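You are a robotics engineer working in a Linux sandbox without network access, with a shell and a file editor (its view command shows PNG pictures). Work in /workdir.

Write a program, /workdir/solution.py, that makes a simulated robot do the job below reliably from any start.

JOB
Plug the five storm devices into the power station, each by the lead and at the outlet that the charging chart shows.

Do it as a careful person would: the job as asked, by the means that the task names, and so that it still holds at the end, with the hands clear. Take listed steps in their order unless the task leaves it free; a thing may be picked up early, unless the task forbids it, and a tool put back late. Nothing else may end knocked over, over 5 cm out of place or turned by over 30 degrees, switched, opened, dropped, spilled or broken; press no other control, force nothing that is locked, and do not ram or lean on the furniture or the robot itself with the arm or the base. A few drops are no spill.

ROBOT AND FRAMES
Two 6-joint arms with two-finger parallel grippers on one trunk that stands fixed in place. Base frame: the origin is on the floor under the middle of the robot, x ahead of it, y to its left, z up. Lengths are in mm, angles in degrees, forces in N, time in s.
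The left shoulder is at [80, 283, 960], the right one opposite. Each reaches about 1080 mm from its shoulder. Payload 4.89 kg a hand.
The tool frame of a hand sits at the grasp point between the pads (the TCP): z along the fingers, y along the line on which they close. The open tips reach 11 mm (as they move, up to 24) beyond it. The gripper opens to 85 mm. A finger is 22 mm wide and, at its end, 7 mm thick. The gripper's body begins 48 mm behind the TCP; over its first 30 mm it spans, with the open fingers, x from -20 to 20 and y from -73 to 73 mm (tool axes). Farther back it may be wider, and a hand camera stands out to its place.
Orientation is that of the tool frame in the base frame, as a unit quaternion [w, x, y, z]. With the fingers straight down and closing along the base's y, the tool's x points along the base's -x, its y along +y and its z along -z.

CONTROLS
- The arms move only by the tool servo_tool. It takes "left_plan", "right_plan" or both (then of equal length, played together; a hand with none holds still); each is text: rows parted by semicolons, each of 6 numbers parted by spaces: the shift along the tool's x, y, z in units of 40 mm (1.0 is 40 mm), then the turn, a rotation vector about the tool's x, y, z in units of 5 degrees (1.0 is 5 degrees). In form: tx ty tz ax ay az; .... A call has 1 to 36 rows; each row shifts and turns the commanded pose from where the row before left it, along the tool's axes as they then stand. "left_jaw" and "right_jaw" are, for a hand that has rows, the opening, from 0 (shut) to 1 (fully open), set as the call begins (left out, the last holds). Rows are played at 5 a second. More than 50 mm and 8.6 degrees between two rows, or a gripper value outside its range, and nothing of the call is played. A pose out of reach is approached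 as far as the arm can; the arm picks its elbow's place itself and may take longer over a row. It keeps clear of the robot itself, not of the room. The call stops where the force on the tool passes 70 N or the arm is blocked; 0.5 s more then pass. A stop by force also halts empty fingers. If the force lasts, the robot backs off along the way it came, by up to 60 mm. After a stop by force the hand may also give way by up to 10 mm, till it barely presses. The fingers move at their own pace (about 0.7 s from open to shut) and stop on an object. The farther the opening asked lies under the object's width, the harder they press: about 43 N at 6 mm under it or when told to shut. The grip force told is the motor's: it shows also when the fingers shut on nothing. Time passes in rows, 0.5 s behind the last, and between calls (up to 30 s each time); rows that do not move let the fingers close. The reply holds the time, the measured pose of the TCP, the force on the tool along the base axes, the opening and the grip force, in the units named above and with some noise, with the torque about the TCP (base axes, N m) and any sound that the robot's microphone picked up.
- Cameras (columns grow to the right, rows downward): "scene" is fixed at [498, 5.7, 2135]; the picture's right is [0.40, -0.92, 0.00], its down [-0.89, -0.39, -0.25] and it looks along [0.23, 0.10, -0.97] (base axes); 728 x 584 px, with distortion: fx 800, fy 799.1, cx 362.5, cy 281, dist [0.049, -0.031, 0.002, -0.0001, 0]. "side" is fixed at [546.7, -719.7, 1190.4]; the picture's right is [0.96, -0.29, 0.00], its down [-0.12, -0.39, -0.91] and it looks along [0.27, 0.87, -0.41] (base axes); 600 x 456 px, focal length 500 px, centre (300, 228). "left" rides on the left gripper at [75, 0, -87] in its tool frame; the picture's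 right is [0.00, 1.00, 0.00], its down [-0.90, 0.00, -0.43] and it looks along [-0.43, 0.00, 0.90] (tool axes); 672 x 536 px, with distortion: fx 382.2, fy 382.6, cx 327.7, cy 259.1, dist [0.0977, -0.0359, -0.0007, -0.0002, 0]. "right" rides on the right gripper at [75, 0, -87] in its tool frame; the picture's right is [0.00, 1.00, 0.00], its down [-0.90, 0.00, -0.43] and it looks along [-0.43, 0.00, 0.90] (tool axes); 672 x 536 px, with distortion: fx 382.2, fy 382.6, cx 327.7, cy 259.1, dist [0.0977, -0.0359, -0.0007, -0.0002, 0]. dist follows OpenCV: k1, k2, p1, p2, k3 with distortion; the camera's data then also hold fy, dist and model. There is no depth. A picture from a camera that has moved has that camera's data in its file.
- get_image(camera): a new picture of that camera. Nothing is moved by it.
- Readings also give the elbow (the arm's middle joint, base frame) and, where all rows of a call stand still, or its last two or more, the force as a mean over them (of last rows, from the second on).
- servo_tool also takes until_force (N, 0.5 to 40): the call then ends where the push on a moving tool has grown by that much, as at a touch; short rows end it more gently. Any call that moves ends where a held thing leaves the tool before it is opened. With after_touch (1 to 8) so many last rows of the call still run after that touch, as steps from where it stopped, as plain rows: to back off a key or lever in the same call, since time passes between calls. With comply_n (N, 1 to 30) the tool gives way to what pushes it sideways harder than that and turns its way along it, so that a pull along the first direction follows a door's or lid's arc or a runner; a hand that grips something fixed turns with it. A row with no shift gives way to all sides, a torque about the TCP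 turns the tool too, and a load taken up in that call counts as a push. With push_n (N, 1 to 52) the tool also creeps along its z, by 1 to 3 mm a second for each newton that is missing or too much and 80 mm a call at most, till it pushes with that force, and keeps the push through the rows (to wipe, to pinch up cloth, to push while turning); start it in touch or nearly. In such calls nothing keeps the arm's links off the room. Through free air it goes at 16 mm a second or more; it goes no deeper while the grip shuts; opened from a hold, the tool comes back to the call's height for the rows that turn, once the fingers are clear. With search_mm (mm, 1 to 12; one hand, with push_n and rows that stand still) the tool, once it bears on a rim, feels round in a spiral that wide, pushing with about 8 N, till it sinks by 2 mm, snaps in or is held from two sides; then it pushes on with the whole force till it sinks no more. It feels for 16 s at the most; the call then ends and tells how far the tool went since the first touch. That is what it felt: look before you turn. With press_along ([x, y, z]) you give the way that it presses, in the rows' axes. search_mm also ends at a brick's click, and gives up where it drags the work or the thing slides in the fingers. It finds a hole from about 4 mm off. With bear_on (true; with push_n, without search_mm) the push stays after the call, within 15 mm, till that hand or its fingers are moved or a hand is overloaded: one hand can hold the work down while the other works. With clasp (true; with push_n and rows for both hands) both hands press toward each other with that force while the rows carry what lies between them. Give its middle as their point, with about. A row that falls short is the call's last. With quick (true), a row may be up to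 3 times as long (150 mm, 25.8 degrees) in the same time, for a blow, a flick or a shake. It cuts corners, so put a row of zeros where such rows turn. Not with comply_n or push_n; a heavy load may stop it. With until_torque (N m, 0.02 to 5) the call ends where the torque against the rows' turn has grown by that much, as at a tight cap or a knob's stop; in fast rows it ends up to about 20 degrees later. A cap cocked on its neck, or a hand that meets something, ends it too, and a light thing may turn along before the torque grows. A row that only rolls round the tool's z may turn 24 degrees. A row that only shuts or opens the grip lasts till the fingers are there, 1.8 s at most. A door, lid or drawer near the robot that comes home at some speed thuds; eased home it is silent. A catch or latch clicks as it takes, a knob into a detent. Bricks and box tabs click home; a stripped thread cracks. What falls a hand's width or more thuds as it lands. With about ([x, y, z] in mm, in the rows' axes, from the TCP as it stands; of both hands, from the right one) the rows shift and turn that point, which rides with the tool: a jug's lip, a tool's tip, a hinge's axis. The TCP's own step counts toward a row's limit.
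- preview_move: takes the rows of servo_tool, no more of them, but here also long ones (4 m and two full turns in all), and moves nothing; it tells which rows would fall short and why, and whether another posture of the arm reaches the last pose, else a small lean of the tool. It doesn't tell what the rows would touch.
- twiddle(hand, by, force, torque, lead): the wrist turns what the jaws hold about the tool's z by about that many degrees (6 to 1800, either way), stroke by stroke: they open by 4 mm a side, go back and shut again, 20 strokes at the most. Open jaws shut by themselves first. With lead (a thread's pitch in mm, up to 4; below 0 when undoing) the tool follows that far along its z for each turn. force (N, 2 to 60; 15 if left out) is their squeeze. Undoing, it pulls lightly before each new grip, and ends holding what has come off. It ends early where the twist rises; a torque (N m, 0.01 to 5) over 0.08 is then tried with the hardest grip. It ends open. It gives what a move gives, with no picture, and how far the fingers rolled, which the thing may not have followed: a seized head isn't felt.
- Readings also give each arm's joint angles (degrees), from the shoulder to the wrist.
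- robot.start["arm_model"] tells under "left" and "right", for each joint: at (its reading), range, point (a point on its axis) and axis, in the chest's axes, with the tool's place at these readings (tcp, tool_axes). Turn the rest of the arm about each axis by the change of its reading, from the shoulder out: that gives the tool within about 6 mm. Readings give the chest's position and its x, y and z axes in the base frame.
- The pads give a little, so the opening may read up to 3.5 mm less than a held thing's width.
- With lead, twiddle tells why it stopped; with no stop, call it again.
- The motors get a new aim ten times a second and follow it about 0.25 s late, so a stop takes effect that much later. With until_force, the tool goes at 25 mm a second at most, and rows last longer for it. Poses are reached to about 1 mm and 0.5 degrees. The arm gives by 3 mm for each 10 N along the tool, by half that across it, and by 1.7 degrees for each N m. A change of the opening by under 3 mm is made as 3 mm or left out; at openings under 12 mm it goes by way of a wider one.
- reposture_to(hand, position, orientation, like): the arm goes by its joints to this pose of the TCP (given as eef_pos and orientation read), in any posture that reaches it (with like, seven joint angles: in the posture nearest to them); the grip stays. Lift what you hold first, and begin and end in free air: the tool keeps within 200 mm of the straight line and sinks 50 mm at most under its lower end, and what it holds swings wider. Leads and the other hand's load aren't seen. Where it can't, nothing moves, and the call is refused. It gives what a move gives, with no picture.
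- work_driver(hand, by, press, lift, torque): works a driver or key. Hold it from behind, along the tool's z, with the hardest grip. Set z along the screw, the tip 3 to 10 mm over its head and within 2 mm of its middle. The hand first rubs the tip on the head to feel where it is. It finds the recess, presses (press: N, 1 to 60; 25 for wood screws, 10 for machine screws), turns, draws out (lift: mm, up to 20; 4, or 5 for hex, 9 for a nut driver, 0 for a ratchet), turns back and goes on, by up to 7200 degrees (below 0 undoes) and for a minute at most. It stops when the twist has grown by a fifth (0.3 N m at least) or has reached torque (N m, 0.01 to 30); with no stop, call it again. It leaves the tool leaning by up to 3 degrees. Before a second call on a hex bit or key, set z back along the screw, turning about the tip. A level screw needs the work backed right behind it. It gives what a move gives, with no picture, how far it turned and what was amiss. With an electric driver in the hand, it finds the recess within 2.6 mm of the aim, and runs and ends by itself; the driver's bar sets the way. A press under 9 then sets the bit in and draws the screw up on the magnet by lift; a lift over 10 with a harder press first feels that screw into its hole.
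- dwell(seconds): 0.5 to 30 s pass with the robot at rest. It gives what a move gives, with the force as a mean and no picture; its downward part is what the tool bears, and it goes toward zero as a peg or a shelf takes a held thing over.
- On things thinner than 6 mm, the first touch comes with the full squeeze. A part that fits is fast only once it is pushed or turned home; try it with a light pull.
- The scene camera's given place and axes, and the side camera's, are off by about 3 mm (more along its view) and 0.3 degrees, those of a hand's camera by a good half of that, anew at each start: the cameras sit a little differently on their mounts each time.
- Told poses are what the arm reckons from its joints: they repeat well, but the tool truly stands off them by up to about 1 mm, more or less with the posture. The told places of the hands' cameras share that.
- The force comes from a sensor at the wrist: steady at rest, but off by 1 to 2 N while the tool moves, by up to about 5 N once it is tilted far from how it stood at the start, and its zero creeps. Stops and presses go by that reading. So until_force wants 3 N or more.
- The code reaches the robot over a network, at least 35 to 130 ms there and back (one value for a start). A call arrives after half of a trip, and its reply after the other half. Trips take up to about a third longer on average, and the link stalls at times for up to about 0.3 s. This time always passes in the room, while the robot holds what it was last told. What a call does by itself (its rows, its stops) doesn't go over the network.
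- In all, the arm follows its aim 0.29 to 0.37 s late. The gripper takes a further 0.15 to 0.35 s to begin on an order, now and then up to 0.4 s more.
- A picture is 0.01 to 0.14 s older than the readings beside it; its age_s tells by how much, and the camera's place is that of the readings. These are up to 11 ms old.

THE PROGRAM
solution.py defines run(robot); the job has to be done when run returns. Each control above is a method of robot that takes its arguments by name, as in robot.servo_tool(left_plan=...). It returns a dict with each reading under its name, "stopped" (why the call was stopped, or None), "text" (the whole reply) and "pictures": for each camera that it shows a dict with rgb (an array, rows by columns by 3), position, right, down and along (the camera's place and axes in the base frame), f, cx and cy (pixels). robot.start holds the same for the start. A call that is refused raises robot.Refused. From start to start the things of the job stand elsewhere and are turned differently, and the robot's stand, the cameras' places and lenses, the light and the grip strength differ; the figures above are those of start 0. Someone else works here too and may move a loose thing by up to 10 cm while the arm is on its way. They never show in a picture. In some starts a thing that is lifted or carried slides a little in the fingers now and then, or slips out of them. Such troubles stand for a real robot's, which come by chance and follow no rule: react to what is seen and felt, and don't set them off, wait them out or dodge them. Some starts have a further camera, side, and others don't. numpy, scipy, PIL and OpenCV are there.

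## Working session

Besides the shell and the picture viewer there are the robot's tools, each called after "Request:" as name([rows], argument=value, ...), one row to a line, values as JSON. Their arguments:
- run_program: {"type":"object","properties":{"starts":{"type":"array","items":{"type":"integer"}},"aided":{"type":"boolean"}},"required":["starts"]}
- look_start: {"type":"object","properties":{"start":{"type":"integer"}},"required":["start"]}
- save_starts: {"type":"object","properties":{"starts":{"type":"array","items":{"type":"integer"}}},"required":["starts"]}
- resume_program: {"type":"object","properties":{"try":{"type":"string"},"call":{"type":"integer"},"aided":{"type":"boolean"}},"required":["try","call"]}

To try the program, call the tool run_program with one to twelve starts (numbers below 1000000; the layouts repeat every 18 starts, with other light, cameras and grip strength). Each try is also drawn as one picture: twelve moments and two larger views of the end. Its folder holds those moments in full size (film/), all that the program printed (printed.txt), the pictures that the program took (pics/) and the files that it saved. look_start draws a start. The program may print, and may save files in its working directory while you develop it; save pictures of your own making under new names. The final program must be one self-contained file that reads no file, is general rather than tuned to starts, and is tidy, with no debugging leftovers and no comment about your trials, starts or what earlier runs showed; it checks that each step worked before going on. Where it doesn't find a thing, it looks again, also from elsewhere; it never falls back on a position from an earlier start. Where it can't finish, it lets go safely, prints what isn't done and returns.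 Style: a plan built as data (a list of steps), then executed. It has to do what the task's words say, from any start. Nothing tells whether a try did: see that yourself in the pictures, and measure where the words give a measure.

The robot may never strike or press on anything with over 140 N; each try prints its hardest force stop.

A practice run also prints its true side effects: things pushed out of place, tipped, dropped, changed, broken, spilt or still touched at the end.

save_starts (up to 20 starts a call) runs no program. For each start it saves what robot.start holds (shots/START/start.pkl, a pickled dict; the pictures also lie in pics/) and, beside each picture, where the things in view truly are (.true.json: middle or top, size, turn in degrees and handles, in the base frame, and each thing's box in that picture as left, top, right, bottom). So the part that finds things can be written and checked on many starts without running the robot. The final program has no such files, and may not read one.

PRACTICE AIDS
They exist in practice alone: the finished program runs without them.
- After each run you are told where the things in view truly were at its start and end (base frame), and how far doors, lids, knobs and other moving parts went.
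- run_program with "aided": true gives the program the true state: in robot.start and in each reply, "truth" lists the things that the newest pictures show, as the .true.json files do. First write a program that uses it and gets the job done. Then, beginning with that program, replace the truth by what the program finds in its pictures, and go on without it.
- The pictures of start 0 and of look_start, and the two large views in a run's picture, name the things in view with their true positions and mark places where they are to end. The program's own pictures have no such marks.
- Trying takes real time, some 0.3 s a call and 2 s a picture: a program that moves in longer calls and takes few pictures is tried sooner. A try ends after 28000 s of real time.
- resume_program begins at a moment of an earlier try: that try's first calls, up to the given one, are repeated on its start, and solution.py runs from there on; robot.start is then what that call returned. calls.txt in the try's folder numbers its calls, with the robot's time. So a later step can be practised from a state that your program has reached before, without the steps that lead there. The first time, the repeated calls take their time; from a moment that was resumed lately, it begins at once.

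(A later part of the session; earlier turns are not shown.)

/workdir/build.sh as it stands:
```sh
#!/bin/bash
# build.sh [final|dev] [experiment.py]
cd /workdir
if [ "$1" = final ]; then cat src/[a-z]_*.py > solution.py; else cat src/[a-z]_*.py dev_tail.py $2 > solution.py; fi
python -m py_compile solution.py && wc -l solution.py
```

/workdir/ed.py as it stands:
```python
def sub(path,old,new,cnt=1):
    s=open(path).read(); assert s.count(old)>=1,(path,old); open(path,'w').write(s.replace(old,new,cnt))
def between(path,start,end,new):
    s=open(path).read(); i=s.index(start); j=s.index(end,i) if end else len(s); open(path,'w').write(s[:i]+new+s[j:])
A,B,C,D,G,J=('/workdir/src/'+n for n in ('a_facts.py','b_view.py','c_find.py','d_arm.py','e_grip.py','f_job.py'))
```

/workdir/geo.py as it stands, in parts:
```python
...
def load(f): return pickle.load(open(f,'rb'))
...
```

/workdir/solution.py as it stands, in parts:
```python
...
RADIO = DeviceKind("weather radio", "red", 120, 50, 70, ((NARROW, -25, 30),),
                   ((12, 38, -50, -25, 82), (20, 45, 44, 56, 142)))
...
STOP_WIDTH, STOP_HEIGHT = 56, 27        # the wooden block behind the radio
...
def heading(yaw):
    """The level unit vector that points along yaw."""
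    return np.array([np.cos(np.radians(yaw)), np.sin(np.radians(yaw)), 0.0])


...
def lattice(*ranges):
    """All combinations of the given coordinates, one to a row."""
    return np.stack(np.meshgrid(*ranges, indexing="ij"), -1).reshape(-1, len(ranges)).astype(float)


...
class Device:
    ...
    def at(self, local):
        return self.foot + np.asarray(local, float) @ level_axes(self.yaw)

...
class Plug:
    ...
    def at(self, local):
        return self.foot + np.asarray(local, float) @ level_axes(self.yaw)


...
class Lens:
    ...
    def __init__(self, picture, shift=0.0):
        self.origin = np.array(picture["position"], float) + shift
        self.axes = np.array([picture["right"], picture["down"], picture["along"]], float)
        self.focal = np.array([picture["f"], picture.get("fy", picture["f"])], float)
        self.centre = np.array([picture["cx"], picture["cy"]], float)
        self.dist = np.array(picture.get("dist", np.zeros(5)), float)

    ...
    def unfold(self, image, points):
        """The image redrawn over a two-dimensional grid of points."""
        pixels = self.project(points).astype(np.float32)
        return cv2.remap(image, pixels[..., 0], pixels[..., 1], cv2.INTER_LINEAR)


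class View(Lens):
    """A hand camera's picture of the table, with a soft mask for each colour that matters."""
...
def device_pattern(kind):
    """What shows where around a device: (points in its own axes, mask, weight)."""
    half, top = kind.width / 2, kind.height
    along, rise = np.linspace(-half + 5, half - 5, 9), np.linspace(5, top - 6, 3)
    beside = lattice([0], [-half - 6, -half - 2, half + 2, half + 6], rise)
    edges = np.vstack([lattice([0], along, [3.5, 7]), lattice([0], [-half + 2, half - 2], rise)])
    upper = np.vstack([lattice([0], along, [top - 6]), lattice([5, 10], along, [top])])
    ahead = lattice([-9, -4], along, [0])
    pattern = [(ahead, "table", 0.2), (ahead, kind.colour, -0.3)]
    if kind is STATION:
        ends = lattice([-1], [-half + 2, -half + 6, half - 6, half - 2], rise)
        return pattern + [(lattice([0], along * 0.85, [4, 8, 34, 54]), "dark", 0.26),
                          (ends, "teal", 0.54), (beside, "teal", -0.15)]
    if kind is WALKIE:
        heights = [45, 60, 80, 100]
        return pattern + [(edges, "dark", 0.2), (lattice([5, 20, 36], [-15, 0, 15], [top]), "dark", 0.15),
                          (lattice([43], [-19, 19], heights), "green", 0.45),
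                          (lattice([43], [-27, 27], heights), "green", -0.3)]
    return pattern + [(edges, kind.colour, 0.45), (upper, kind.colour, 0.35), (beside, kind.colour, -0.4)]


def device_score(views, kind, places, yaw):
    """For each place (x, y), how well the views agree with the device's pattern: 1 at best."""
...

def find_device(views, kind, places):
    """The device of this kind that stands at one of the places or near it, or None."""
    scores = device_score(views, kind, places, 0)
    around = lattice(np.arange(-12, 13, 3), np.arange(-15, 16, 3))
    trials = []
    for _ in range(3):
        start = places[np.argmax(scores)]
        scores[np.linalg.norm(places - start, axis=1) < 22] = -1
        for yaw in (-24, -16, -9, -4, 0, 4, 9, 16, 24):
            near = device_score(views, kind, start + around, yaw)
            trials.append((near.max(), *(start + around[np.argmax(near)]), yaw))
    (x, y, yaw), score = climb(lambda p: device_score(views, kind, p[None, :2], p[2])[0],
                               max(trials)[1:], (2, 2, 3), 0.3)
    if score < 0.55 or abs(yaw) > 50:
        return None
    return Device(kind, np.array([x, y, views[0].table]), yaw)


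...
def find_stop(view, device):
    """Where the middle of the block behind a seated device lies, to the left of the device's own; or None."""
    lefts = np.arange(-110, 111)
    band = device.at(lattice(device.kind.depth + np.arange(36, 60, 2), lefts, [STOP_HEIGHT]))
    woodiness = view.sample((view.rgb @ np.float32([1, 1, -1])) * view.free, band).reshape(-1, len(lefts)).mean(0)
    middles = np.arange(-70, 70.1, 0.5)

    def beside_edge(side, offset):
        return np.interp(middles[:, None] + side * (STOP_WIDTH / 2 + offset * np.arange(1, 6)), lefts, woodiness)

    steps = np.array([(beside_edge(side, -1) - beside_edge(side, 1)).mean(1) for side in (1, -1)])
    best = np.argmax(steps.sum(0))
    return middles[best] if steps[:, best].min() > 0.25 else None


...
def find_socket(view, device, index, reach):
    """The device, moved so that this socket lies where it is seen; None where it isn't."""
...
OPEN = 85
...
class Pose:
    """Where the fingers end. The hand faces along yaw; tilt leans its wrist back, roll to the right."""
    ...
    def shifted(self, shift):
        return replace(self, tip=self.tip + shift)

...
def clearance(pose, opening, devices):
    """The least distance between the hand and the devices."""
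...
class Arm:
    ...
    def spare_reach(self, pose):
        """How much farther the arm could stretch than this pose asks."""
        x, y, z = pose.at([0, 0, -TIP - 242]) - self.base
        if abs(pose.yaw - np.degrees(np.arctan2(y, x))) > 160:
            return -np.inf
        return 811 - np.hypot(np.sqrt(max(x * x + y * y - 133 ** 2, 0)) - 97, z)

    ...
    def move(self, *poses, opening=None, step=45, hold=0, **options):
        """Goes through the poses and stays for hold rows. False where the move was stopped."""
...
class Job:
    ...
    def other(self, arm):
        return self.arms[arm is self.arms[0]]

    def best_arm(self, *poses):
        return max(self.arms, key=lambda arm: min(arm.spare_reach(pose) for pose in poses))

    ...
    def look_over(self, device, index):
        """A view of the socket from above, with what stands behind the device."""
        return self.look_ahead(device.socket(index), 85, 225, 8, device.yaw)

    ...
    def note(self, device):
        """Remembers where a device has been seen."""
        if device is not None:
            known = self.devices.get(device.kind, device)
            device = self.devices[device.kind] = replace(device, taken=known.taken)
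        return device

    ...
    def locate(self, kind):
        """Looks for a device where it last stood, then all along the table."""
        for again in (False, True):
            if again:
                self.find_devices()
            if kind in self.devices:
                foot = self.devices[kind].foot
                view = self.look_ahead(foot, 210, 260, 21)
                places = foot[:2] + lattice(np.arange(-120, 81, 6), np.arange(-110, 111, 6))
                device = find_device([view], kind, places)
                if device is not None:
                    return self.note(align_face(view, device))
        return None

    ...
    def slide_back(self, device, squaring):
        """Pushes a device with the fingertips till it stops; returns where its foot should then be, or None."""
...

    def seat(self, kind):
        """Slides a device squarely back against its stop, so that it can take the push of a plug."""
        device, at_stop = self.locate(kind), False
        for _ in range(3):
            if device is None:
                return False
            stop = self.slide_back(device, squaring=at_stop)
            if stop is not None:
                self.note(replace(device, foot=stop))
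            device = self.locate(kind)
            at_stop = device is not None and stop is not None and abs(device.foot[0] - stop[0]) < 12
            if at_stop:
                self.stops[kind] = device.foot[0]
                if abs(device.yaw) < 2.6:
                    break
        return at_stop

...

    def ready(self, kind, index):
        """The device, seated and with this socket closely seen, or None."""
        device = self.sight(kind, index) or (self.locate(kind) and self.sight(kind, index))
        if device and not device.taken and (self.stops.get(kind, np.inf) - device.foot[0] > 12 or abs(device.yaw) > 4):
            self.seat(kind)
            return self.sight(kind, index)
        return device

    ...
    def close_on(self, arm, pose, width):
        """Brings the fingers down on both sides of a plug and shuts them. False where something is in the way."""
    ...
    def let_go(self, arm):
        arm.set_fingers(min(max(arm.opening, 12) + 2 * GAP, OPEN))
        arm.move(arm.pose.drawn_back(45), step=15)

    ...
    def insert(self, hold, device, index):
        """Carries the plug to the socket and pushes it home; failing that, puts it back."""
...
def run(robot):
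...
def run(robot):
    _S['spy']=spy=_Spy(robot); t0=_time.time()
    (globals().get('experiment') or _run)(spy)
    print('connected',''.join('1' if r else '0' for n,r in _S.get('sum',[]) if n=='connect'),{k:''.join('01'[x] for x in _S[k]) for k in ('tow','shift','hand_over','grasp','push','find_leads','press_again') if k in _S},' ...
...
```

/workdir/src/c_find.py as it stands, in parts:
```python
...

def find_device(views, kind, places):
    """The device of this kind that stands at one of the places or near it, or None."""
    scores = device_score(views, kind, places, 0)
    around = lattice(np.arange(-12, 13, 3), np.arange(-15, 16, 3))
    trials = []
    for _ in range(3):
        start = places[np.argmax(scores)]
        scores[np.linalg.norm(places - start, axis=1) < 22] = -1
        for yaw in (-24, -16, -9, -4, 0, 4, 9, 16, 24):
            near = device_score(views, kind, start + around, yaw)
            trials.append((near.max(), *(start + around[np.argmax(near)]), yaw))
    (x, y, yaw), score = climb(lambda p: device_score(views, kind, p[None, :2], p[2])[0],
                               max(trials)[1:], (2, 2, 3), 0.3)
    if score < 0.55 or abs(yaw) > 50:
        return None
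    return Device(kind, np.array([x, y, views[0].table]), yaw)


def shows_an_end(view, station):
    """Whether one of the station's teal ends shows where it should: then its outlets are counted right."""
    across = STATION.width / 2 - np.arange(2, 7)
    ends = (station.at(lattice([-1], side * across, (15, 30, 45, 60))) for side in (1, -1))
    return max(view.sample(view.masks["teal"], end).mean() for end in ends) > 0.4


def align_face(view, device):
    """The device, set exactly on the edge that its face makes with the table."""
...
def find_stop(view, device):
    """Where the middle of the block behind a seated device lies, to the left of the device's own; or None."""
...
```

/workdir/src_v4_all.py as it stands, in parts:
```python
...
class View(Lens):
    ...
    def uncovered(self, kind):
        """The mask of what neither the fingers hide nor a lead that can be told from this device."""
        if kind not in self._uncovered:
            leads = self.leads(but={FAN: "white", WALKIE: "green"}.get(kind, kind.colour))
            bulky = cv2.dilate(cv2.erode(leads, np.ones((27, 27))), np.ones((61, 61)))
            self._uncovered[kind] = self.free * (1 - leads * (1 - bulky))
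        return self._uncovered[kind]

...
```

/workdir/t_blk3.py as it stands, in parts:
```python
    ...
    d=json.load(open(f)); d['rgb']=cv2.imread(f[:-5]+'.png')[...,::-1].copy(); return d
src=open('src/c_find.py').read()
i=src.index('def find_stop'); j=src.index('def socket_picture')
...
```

```bash
cd /workdir && python - <<'EOF'
from ed import *
between(J,'    def seat(self, kind):','    def ready(','''    def square_up(self, kind):
        """Slides a device back till it stands squarely against its stop."""
        device, at_stop = self.locate(kind), False
        for _ in range(3):
            if device is None:
                return False
            stop = self.slide_back(device, squaring=at_stop)
            if stop is not None:
                self.note(replace(device, foot=stop))
            device = self.locate(kind)
            at_stop = device is not None and stop is not None and abs(device.foot[0] - stop[0]) < 12
            if at_stop:
                self.stops[kind] = device.foot[0]
                if abs(device.yaw) < 2.6:
                    break
        return at_stop

    def slide_aside(self, device, distance):
        """Takes a shallow device from above, by its face and back, and moves it that far to the left."""
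        kind = device.kind
        start = Pose(device.at([kind.depth / 2 - 1, -8, kind.height - 24]), device.yaw + 90)
        end = start.shifted(distance * heading(90))
        arm, others = self.best_arm(start, end), [other for other in self.devices.values() if other.kind is not kind]
        if any(arm.spare_reach(pose) < 0 or clearance(pose, OPEN, others) < 3 for pose in (start, end)):
            return False
        held = self.close_on(arm, start, kind.depth + 4) and abs(arm.opening - kind.depth) < 5
        moved = held and arm.move(end, step=3, until_force=20)
        self.let_go(arm)
        return moved

    def overhang(self, device):
        """How far the socket lies to the right of the block behind the device; 0 where no such thing is seen."""
        block = find_stop(self.look_over(device, 0), device)
        return 0 if block is None else max(block - STOP_WIDTH / 2 - device.kind.sockets[0][1], 0)

    def seat(self, kind):
        """Sets a device against its stop, so that it can take the push of a plug.

        The radio's socket is off its middle: unless the stop is right behind it, the push would turn the radio."""
        for tries_left in (2, 1, 0):
            if not self.square_up(kind):
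                break
            overhang = kind is RADIO and self.overhang(self.devices[kind])
            if not overhang:
                return True
            if tries_left:
                self.slide_aside(self.devices[kind], overhang + 8)
        return False

''')
EOF
./build.sh final; cat > t_yaw.py <<'EOF'
import json,sys,glob,os,cv2,numpy as np,time
import solution as S
def pic(f):
    d=json.load(open(f)); d['rgb']=cv2.imread(f[:-5]+'.png')[...,::-1].copy(); return d
src=open('src/c_find.py').read()
i=src.index('def find_device'); j=src.index('def shows_an_end')
code=src[i:j].replace('''    if score < 0.55''','''    print('     score',round(score,2),round(x),round(y),round(yaw))
    if score < 0.55''')
for grid in ('(-24, -16, -9, -4, 0, 4, 9, 16, 24)','(-42,-33,-24, -16, -9, -4, 0, 4, 9, 16, 24,33,42)'):
  exec(code.replace('(-24, -16, -9, -4, 0, 4, 9, 16, 24)',grid),S.__dict__)
  print(grid)
  for n in ('474','492','511','517','629'):
    p=pic(f'runs/063_start92/pics/{n}_left.json'); v=S.View(p,0.0,740.7,True)
    foot=np.array(p['position'][:2])+[210,0]
    d=S.find_device([v],S.RADIO,foot+S.lattice(np.arange(-120,81,6),np.arange(-110,111,6)))
    if d: d=S.align_face(v,d); print(n,d.foot.round(),round(d.yaw))
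    else: print(n,None)
EOF
python t_yaw.py
```

```text
1448 solution.py
(-24, -16, -9, -4, 0, 4, 9, 16, 24)
     score 0.66 864 167 28
474 [863. 166. 741.] 28
     score 0.6 845 178 -23
492 [851. 175. 741.] -26
     score 0.65 861 169 26
511 [865. 171. 741.] 34
     score 0.68 864 167 26
517 [863. 166. 741.] 28
     score 0.56 837 156 -1
629 [836. 156. 741.] 4
(-42,-33,-24, -16, -9, -4, 0, 4, 9, 16, 24,33,42)
     score 0.62 833 190 -42
474 [828. 194. 741.] -33
     score 0.62 826 188 -42
492 [820. 193. 741.] -44
     score 0.62 825 190 -45
511 [820. 196. 741.] -49
     score 0.68 864 167 26
517 [863. 166. 741.] 28
     score 0.6 832 185 -40
629 [829. 187. 741.] -46
```

```bash
cd /workdir && cat > t_face.py <<'EOF'
import json,cv2,numpy as np
import solution as S
def pic(f):
    d=json.load(open(f)); d['rgb']=cv2.imread(f[:-5]+'.png')[...,::-1].copy(); return d
p=pic('runs/063_start92/pics/401_left.json'); v=S.View(p,0.0,740.7,True)
d=S.find_device([v],S.RADIO,np.array([870,176])+S.lattice(np.arange(-20,21,4),np.arange(-20,21,4))); d=S.align_face(v,d); d=S.find_socket(v,d,0,(10,6)); print(d)
ups=np.arange(80,-5,-0.25); lefts=np.arange(70,-70,-0.25)
u,l=np.meshgrid(ups,lefts,indexing='ij')
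red=v.unfold(v.masks['red'],d.at(np.stack([0*u,l,u],-1)))
m=(red<0.5)&(u>38)&(u<66)&(abs(l)<56)
print(np.percentile(u[m],[1,99]),np.percentile(l[m],[1,99]))
EOF
python t_face.py; sed -n 1,60p t_dev.py | head -70
```

```text
Device(kind=DeviceKind(name='weather radio', colour='red', width=120, depth=50, height=70, sockets=((PlugKind(name='narrow', width=14, height=10, pin=6.5, rounding=1.5, rim=(10.5, 4.7)), -25, 30),), tall_parts=((12, 38, -50, -25, 82), (20, 45, 44, 56, 142))), foot=array([868.47335969, 177.84840078, 740.7       ]), yaw=np.float64(-0.47807891803840863), taken=())
[45.75 63.  ] [-52.25  27.75]
from lib import *
import sys
for run in sum((sorted(glob.glob(f'runs/{a}*')) for a in sys.argv[1:]),[]):
    s=''
    for x in sorted(glob.glob(run+'/p*_locate.pkl')):
        v,D,d=vw(x); k=min(D,key=lambda k:abs(D[k].foot[1]-v.origin[1])); t0=time.time()
        f=find_device([v],k,D[k].foot[:2]+lattice(np.arange(-120,81,6),np.arange(-110,111,6)))
        T=[true_dev(t) for t in d['truth'] or [] if t['name']==k.name]
        s+=f" |{k.name.split()[-1][:4]} "+('NONE' if f is None else f"{device_score([v],device_pattern(k),f.foot[None,:2],f.yaw)[0]:.2f} "+(f"{(f.foot-T[0].foot)[0]:.0f},{(f.foot-T[0].foot)[1]:.0f},{f.yaw-T[0].yaw:.0f}" if T else f"@{f.foot[1]:.0f}"))
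    print(run[5:],s)
    s=''
    for x in sorted(glob.glob(run+'/p*_sight.pkl')):
        v,D,d=vw(x); k=min(D,key=lambda k:abs(D[k].foot[1]-v.origin[1])-k.width/2)
        i=min(range(len(k.sockets)),key=lambda i:abs(D[k].socket(i)[1]-v.origin[1]))
        f=find_socket(v,align_face(v,D[k]),i,(10,6)); T=[true_dev(t) for t in d['truth'] or [] if t['name']==k.name]
        s+=f" |{k.name.split()[-1][:4]}{i+1} "+('NONE' if f is None else (f"{(f.foot-T[0].foot)[0]:.1f},{(f.foot-T[0].foot)[1]:.1f},{f.yaw-T[0].yaw:.1f}" if T else f"@{f.foot[1]:.0f}"))
    print('   ',s)
```

```bash
cd /workdir && cat > t_yaw2.py <<'EOF'
import json,sys,glob,os,cv2,numpy as np,time
from multiprocessing import Pool
import solution as S
def pic(f):
    d=json.load(open(f)); d['rgb']=cv2.imread(f[:-5]+'.png')[...,::-1].copy(); return d
old=S.device_pattern
def new(kind):
    return old(kind)+[(S.lattice([0],[-43,-29,-15],[51,57]),'red',-0.25)]
def both(views,places):
    out=[]
    for pat in (old,new):
        S.device_pattern=pat
        d=S.find_device(views,S.RADIO,places)
        out.append(None if d is None else np.r_[d.foot[:2],d.yaw,S.device_score(views,S.RADIO,d.foot[None,:2],d.yaw)[0]])
    return out
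def f(o): return 'None' if o is None else f'{o[0]:.0f},{o[1]:.0f},{o[2]:.0f} s{o[3]:.2f}'
def one(run):
    F=sorted(x for x in glob.glob(f'{run}/pics/*.json') if not os.path.basename(x).startswith('000'))
    if len(F)<30: return ''
    views=[S.View(pic(x),0.0,740.7,True) for x in F[3:8]]
    a=both(views,S.lattice(np.arange(700,1000,8),np.arange(-600,640,8)))
    s=f'{run[5:]}: far {f(a[0])} > {f(a[1])}'
    for x in F[8:16]:
        p=pic(x)
        if a[0] is not None and abs(p['position'][1]-a[0][1])<25 and abs(p['position'][2]-1000.7)<3:
            b=both([S.View(p,0.0,740.7,True)],np.array(p['position'][:2])+[210,0]+S.lattice(np.arange(-120,81,6),np.arange(-110,111,6)))
            s+=f' | {f(b[0])} > {f(b[1])}'; break
    return s
if __name__=='__main__':
    for n in ('474','492','511','517','629'):
        p=pic(f'runs/063_start92/pics/{n}_left.json')
        for sh in (0,(2,1,-2),(-2,-1,2)):
            b=both([S.View(p,np.array(sh,float),740.7,True)],np.array(p['position'][:2])+[210,0]+S.lattice(np.arange(-120,81,6),np.arange(-110,111,6)))
            print(n,f(b[0]),'>',f(b[1]),end=' | ')
        print()
    with Pool(4) as P:
        for s in P.map(one,sorted(glob.glob('runs/039_*')+glob.glob('runs/040_*')+glob.glob('runs/063_*'))): print(s)
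EOF
time python t_yaw2.py
```

```text
474 864,167,28 s0.66 > None | 474 862,169,26 s0.66 > None | 474 862,166,27 s0.65 > None | 
492 845,178,-23 s0.60 > None | 492 845,179,-23 s0.61 > None | 492 841,177,-25 s0.60 > None | 
511 861,169,26 s0.65 > None | 511 845,179,-23 s0.60 > None | 511 837,167,-7 s0.59 > None | 
517 864,167,26 s0.68 > None | 517 865,168,27 s0.71 > None | 517 839,166,-11 s0.60 > None | 
629 837,156,-1 s0.56 > 837,155,0 s0.56 | 629 838,157,-0 s0.56 > 838,157,-0 s0.56 | 629 835,155,-2 s0.56 > 837,154,1 s0.56 | 
039_start72: far 851,285,-4 s0.79 > 851,285,-4 s0.79 | 853,286,-3 s0.93 > 853,286,-3 s0.93
039_start73: far 870,194,0 s0.84 > 870,194,0 s0.84 | 870,194,-0 s0.91 > 870,194,-0 s0.91
039_start74: far 853,173,-7 s0.83 > 853,173,-7 s0.83 | 852,173,-7 s0.94 > 852,173,-7 s0.94
039_start75: far 872,192,0 s0.80 > 872,192,0 s0.80 | 872,192,0 s0.95 > 872,192,0 s0.95
039_start76: far 855,199,-2 s0.80 > 855,200,-2 s0.80 | 855,200,-3 s0.90 > 855,200,-3 s0.90
039_start77: far 862,193,-1 s0.84 > 862,193,-1 s0.84 | 864,193,-0 s0.94 > 864,193,-0 s0.94
039_start78: far 872,293,-0 s0.81 > 872,293,-0 s0.81 | 870,294,0 s0.95 > 870,294,0 s0.95
039_start79: far 868,194,4 s0.72 > 868,194,3 s0.72 | 871,195,2 s0.83 > 869,196,-0 s0.83
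039_start80: far 865,191,-0 s0.72 > 865,191,-0 s0.72 | 868,192,-1 s0.88 > 868,192,-1 s0.88
039_start81: far 855,182,-1 s0.75 > 855,182,-1 s0.75 | 853,180,1 s0.89 > 853,180,1 s0.89
039_start82: far 854,188,2 s0.82 > 854,188,2 s0.82 | 857,188,3 s0.92 > 857,189,3 s0.92
039_start83: far 853,199,-3 s0.83 > 853,199,-3 s0.83 | 853,199,-2 s0.95 > 853,199,-2 s0.95
040_start1001: far 860,200,-3 s0.80 > 860,200,-3 s0.80 | 859,200,-4 s0.92 > 859,200,-4 s0.92
040_start2346: far 866,294,0 s0.82 > 866,294,0 s0.82 | 867,295,-0 s0.93 > 867,295,-0 s0.93
040_start250001: far 857,183,1 s0.90 > 857,183,1 s0.90 | 857,182,2 s0.96 > 857,182,2 s0.96
040_start31415: far 860,191,-1 s0.84 > 860,191,-1 s0.84 | 862,192,-0 s0.95 > 862,192,-0 s0.95
040_start77777: far 851,184,3 s0.83 > 850,183,2 s0.83 | 852,185,1 s0.93 > 852,185,1 s0.93
040_start84: far 851,198,3 s0.82 > 851,198,3 s0.82 | 852,197,4 s0.94 > 852,197,4 s0.94
040_start85: far 867,191,0 s0.80 > 867,191,0 s0.80 | 867,192,-0 s0.88 > 867,192,-0 s0.88
040_start86: far 856,185,7 s0.82 > 856,185,7 s0.82 | 859,185,7 s0.91 > 859,185,7 s0.91
040_start87: far 903,327,3 s0.82 > 903,327,3 s0.82 | 921,325,1 s0.86 > 921,325,1 s0.86
040_start88: far 873,192,1 s0.82 > 873,192,1 s0.82 | 873,193,-0 s0.94 > 873,193,-0 s0.94
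040_start89: far 854,184,2 s0.82 > 854,184,2 s0.82 | 854,185,1 s0.90 > 854,185,1 s0.90
040_start999983: far 855,202,-4 s0.79 > 855,202,-4 s0.79 | 857,202,-4 s0.92 > 857,202,-4 s0.92
063_start102: far 846,196,3 s0.76 > 846,196,3 s0.76 | 846,197,3 s0.85 > 846,197,3 s0.85
063_start104: far 862,187,7 s0.86 > 862,187,7 s0.86 | 862,188,7 s0.95 > 862,188,7 s0.95
063_start90: far 848,290,-4 s0.73 > 848,290,-4 s0.73 | 854,287,-3 s0.86 > 853,287,-3 s0.85
063_start91: far 867,194,-0 s0.83 > 867,194,-0 s0.83 | 869,195,-1 s0.93 > 869,195,-1 s0.93
063_start92: far 850,177,-6 s0.75 > 850,177,-7 s0.75 | 850,178,-8 s0.88 > 850,178,-8 s0.88
063_start93: far 873,193,-0 s0.79 > 873,193,-0 s0.79 | 872,193,1 s0.93 > 872,193,1 s0.93
063_start94: far 851,206,-2 s0.79 > 851,206,-2 s0.79 | 853,204,-2 s0.91 > 853,204,-2 s0.91
063_start95: far 858,193,-1 s0.84 > 858,193,-1 s0.84
063_start96: far 870,292,0 s0.78 > 870,292,0 s0.78 | 870,294,-0 s0.88 > 870,294,-0 s0.88
063_start97: far 871,197,0 s0.83 > 871,197,0 s0.83 | 870,197,-0 s0.94 > 870,197,-0 s0.94
063_start98: far 869,193,-0 s0.83 > 869,193,-0 s0.83 | 869,193,0 s0.94 > 869,193,0 s0.94
063_start99: far 851,181,-1 s0.74 > 851,181,-1 s0.74 | 851,180,-0 s0.87 > 851,180,-0 s0.87
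real	0m51.286s
user	1m33.672s
sys	0m1.692s
```

```bash
cd /workdir && cat > t_yaw3.py <<'EOF'
from t_yaw2 import *
S.device_pattern=new
for n in ('474','492','511','517','629'):
    p=pic(f'runs/063_start92/pics/{n}_left.json'); v=S.View(p,0.0,740.7,True)
    P=np.array([860,168])+S.lattice(np.arange(-40,41,2),np.arange(-40,41,2))
    print(n,[(y,*P[np.argmax(s)].astype(int).tolist(),round(float(s.max()),2)) for y in (-40,-25,0,20,25,30,35,40,45) for s in [S.device_score([v],S.RADIO,P,y)]])
p=pic(f'runs/063_start92/pics/474_left.json'); v=S.View(p,0.0,740.7,True)
cv2.imwrite('v/a.png',np.hstack([np.ascontiguousarray(x[::-1,::-1]) for x in (v.masks['red']*255,v.uncovered(S.RADIO)*255)]))
EOF
python t_yaw3.py
```

```text
474 [(-40, 822, 188, 0.53), (-25, 824, 174, 0.46), (0, 836, 166, 0.46), (20, 864, 168, 0.51), (25, 862, 168, 0.62), (30, 862, 166, 0.62), (35, 830, 150, 0.47), (40, 828, 144, 0.42), (45, 858, 154, 0.41)]
492 [(-40, 820, 188, 0.51), (-25, 820, 174, 0.47), (0, 834, 168, 0.45), (20, 862, 168, 0.5), (25, 862, 168, 0.62), (30, 864, 164, 0.61), (35, 824, 152, 0.48), (40, 826, 146, 0.44), (45, 858, 154, 0.42)]
511 [(-40, 820, 184, 0.52), (-25, 820, 172, 0.46), (0, 834, 168, 0.46), (20, 862, 168, 0.5), (25, 862, 168, 0.62), (30, 866, 164, 0.61), (35, 824, 152, 0.49), (40, 826, 146, 0.44), (45, 838, 130, 0.42)]
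517 [(-40, 822, 182, 0.53), (-25, 822, 170, 0.46), (0, 842, 162, 0.44), (20, 866, 168, 0.56), (25, 862, 168, 0.63), (30, 866, 164, 0.64), (35, 862, 164, 0.5), (40, 828, 144, 0.43), (45, 838, 130, 0.42)]
629 [(-40, 822, 174, 0.6), (-25, 822, 168, 0.49), (0, 838, 156, 0.55), (20, 830, 148, 0.47), (25, 830, 148, 0.46), (30, 830, 146, 0.45), (35, 862, 164, 0.5), (40, 860, 160, 0.53), (45, 870, 148, 0.52)][ WARN:0@2.009] global loadsave.cpp:1063 imwrite_ Unsupported depth image for selected encoder is fallbacked to CV_8U.
```

```bash
cd /workdir && python - <<'EOF'
from ed import *
sub(C,'''    return pattern + [(edges, kind.colour, 0.45),''','''    if kind is RADIO:       # its display tells the face from the sides
        pattern.append((lattice([0], [-43, -29, -15], [51, 57]), kind.colour, -0.25))
    return pattern + [(edges, kind.colour, 0.45),''')
between(C,'def find_device(','    (x, y, yaw), score = climb','''def find_device(views, kind, places, turned=0):
    """The device of this kind that stands near one of the places, turned by about that much; or None."""
    scores = device_score(views, kind, places, turned)
    around = lattice(np.arange(-12, 13, 3), np.arange(-15, 16, 3))
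    trials = []
    for _ in range(3):
        start = places[np.argmax(scores)]
        scores[np.linalg.norm(places - start, axis=1) < 22] = -1
        for yaw in turned + np.array([-24, -16, -9, -4, 0, 4, 9, 16, 24]):
            near = device_score(views, kind, start + around, yaw)
            trials.append((near.max(), *(start + around[np.argmax(near)]), yaw))
''')
sub(J,'''                device = find_device([view], kind, places)
                if device is not None:
                    return self.note(align_face(view, device))
''','''                for turned in (0, 28, -28):
                    device = find_device([view], kind, places, turned)
                    if device is not None:
                        return self.note(align_face(view, device))
''')
sub(J,'''        for tries_left in (2, 1, 0):
            if not self.square_up(kind):
                break
            overhang = kind is RADIO and self.overhang(self.devices[kind])
            if not overhang:
''','''        for tries_left in (2, 1, 0):
            if not self.square_up(kind):
                break
            overhang = self.overhang(self.devices[kind]) if kind is RADIO else 0
            if overhang == 0:
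''')
sub(J,'''0 where no such thing is seen."""''','''0 if it doesn't, or none is seen."""''')
sub(C,'''"""Where the middle of the block behind a seated device lies, to the left of the device's own; or None."""''','''"""How far to the left of a seated device's middle the block behind it has its own; None if it isn't seen."""''')
EOF
./build.sh final; awk 'length>120' solution.py; python - <<'EOF'
import os; os.chdir('/workdir')
import sys; sys.path.insert(0,'.')
from t_yaw2 import *
for n in ('474','492','511','517','629'):
    p=pic(f'runs/063_start92/pics/{n}_left.json')
    for sh in (0,(2,1,-2),(-2,-1,2)):
        v=S.View(p,np.array(sh,float),740.7,True); P=np.array(p['position'][:2])+[210,0]+S.lattice(np.arange(-120,81,6),np.arange(-110,111,6))
        d=next(filter(None,(S.find_device([v],S.RADIO,P,t) for t in (0,28,-28))),None)
        d=d and S.align_face(v,d)
        print(n,d and (d.foot[:2].round(),round(d.yaw)),end=' | ')
    print()
EOF
diff <(cat src_v4/[a-z]_*.py) solution.py
```

```text
1451 solution.py
474 (array([863., 166.]), 28) | 474 (array([863., 167.]), 28) | 474 (array([862., 165.]), 28) | 
492 (array([862., 167.]), 28) | 492 (array([863., 166.]), 28) | 492 (array([863., 163.]), 28) | 
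511 (array([862., 167.]), 28) | 511 (array([864., 166.]), 28) | 511 (array([864., 163.]), 28) | 
517 (array([863., 166.]), 28) | 517 (array([863., 166.]), 28) | 517 (array([862., 166.]), 28) | 
629 (array([836., 155.]), 4) | 629 (array([837., 157.]), 3) | 629 (array([835., 154.]), 4) | 
56a57
> STOP_WIDTH, STOP_HEIGHT = 56, 27        # the wooden block behind the radio
315a317,318
>     if kind is RADIO:       # its display tells the face from the sides
>         pattern.append((lattice([0], [-43, -29, -15], [51, 57]), kind.colour, -0.25))
333,335c336,338
< def find_device(views, kind, places):
<     """The device of this kind that stands at one of the places or near it, or None."""
<     scores = device_score(views, kind, places, 0)
---
> def find_device(views, kind, places, turned=0):
>     """The device of this kind that stands near one of the places, turned by about that much; or None."""
>     scores = device_score(views, kind, places, turned)
341c344
<         for yaw in (-24, -16, -9, -4, 0, 4, 9, 16, 24):
---
>         for yaw in turned + np.array([-24, -16, -9, -4, 0, 4, 9, 16, 24]):
383a387,401
> def find_stop(view, device):
>     """How far to the left of a seated device's middle the block behind it has its own; None if it isn't seen."""
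>     lefts = np.arange(-110, 111)
>     band = device.at(lattice(device.kind.depth + np.arange(36, 60, 2), lefts, [STOP_HEIGHT]))
>     woodiness = view.sample((view.rgb @ np.float32([1, 1, -1])) * view.free, band).reshape(-1, len(lefts)).mean(0)
>     middles = np.arange(-70, 70.1, 0.5)
> 
>     def beside_edge(side, offset):
>         return np.interp(middles[:, None] + side * (STOP_WIDTH / 2 + offset * np.arange(1, 6)), lefts, woodiness)
> 
>     steps = np.array([(beside_edge(side, -1) - beside_edge(side, 1)).mean(1) for side in (1, -1)])
>     best = np.argmax(steps.sum(0))
>     return middles[best] if steps[:, best].min() > 0.25 else None
> 
> 
873a892,895
>     def look_over(self, device, index):
>         """A view of the socket from above, with what stands behind the device."""
>         return self.look_ahead(device.socket(index), 85, 225, 8, device.yaw)
> 
961,963c983,986
<                 device = find_device([view], kind, places)
<                 if device is not None:
<                     return self.note(align_face(view, device))
---
>                 for turned in (0, 28, -28):
>                     device = find_device([view], kind, places, turned)
>                     if device is not None:
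>                         return self.note(align_face(view, device))
999,1000c1022,1023
<     def seat(self, kind):
<         """Slides a device squarely back against its stop, so that it can take the push of a plug."""
---
>     def square_up(self, kind):
>         """Slides a device back till it stands squarely against its stop."""
1015a1039,1070
>     def slide_aside(self, device, distance):
>         """Takes a shallow device from above, by its face and back, and moves it that far to the left."""
>         kind = device.kind
>         start = Pose(device.at([kind.depth / 2 - 1, -8, kind.height - 24]), device.yaw + 90)
>         end = start.shifted(distance * heading(90))
>         arm, others = self.best_arm(start, end), [other for other in self.devices.values() if other.kind is not kind]
>         if any(arm.spare_reach(pose) < 0 or clearance(pose, OPEN, others) < 3 for pose in (start, end)):
>             return False
>         held = self.close_on(arm, start, kind.depth + 4) and abs(arm.opening - kind.depth) < 5
>         moved = held and arm.move(end, step=3, until_force=20)
>         self.let_go(arm)
>         return moved
> 
>     def overhang(self, device):
>         """How far the socket lies to the right of the block behind the device; 0 if it doesn't, or none is seen."""
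>         block = find_stop(self.look_over(device, 0), device)
>         return 0 if block is None else max(block - STOP_WIDTH / 2 - device.kind.sockets[0][1], 0)
> 
>     def seat(self, kind):
>         """Sets a device against its stop, so that it can take the push of a plug.
> 
>         The radio's socket is off its middle: unless the stop is right behind it, the push would turn the radio."""
>         for tries_left in (2, 1, 0):
>             if not self.square_up(kind):
>                 break
>             overhang = self.overhang(self.devices[kind]) if kind is RADIO else 0
>             if overhang == 0:
>                 return True
>             if tries_left:
>                 self.slide_aside(self.devices[kind], overhang + 8)
>         return False
> 
1314c1369
<         return shows_plug(self.look_ahead(device.socket(index), 85, 225, 8, device.yaw), colour, device, index)
---
>         return shows_plug(self.look_over(device, index), colour, device, index)
```

```bash
cd /workdir && ./build.sh final && rm -rf src_v5 && cp -r src src_v5 && md5sum solution.py
```

```text
1451 solution.py
1848ba35a9f7d3a68e2d0143433465d3  solution.py
```

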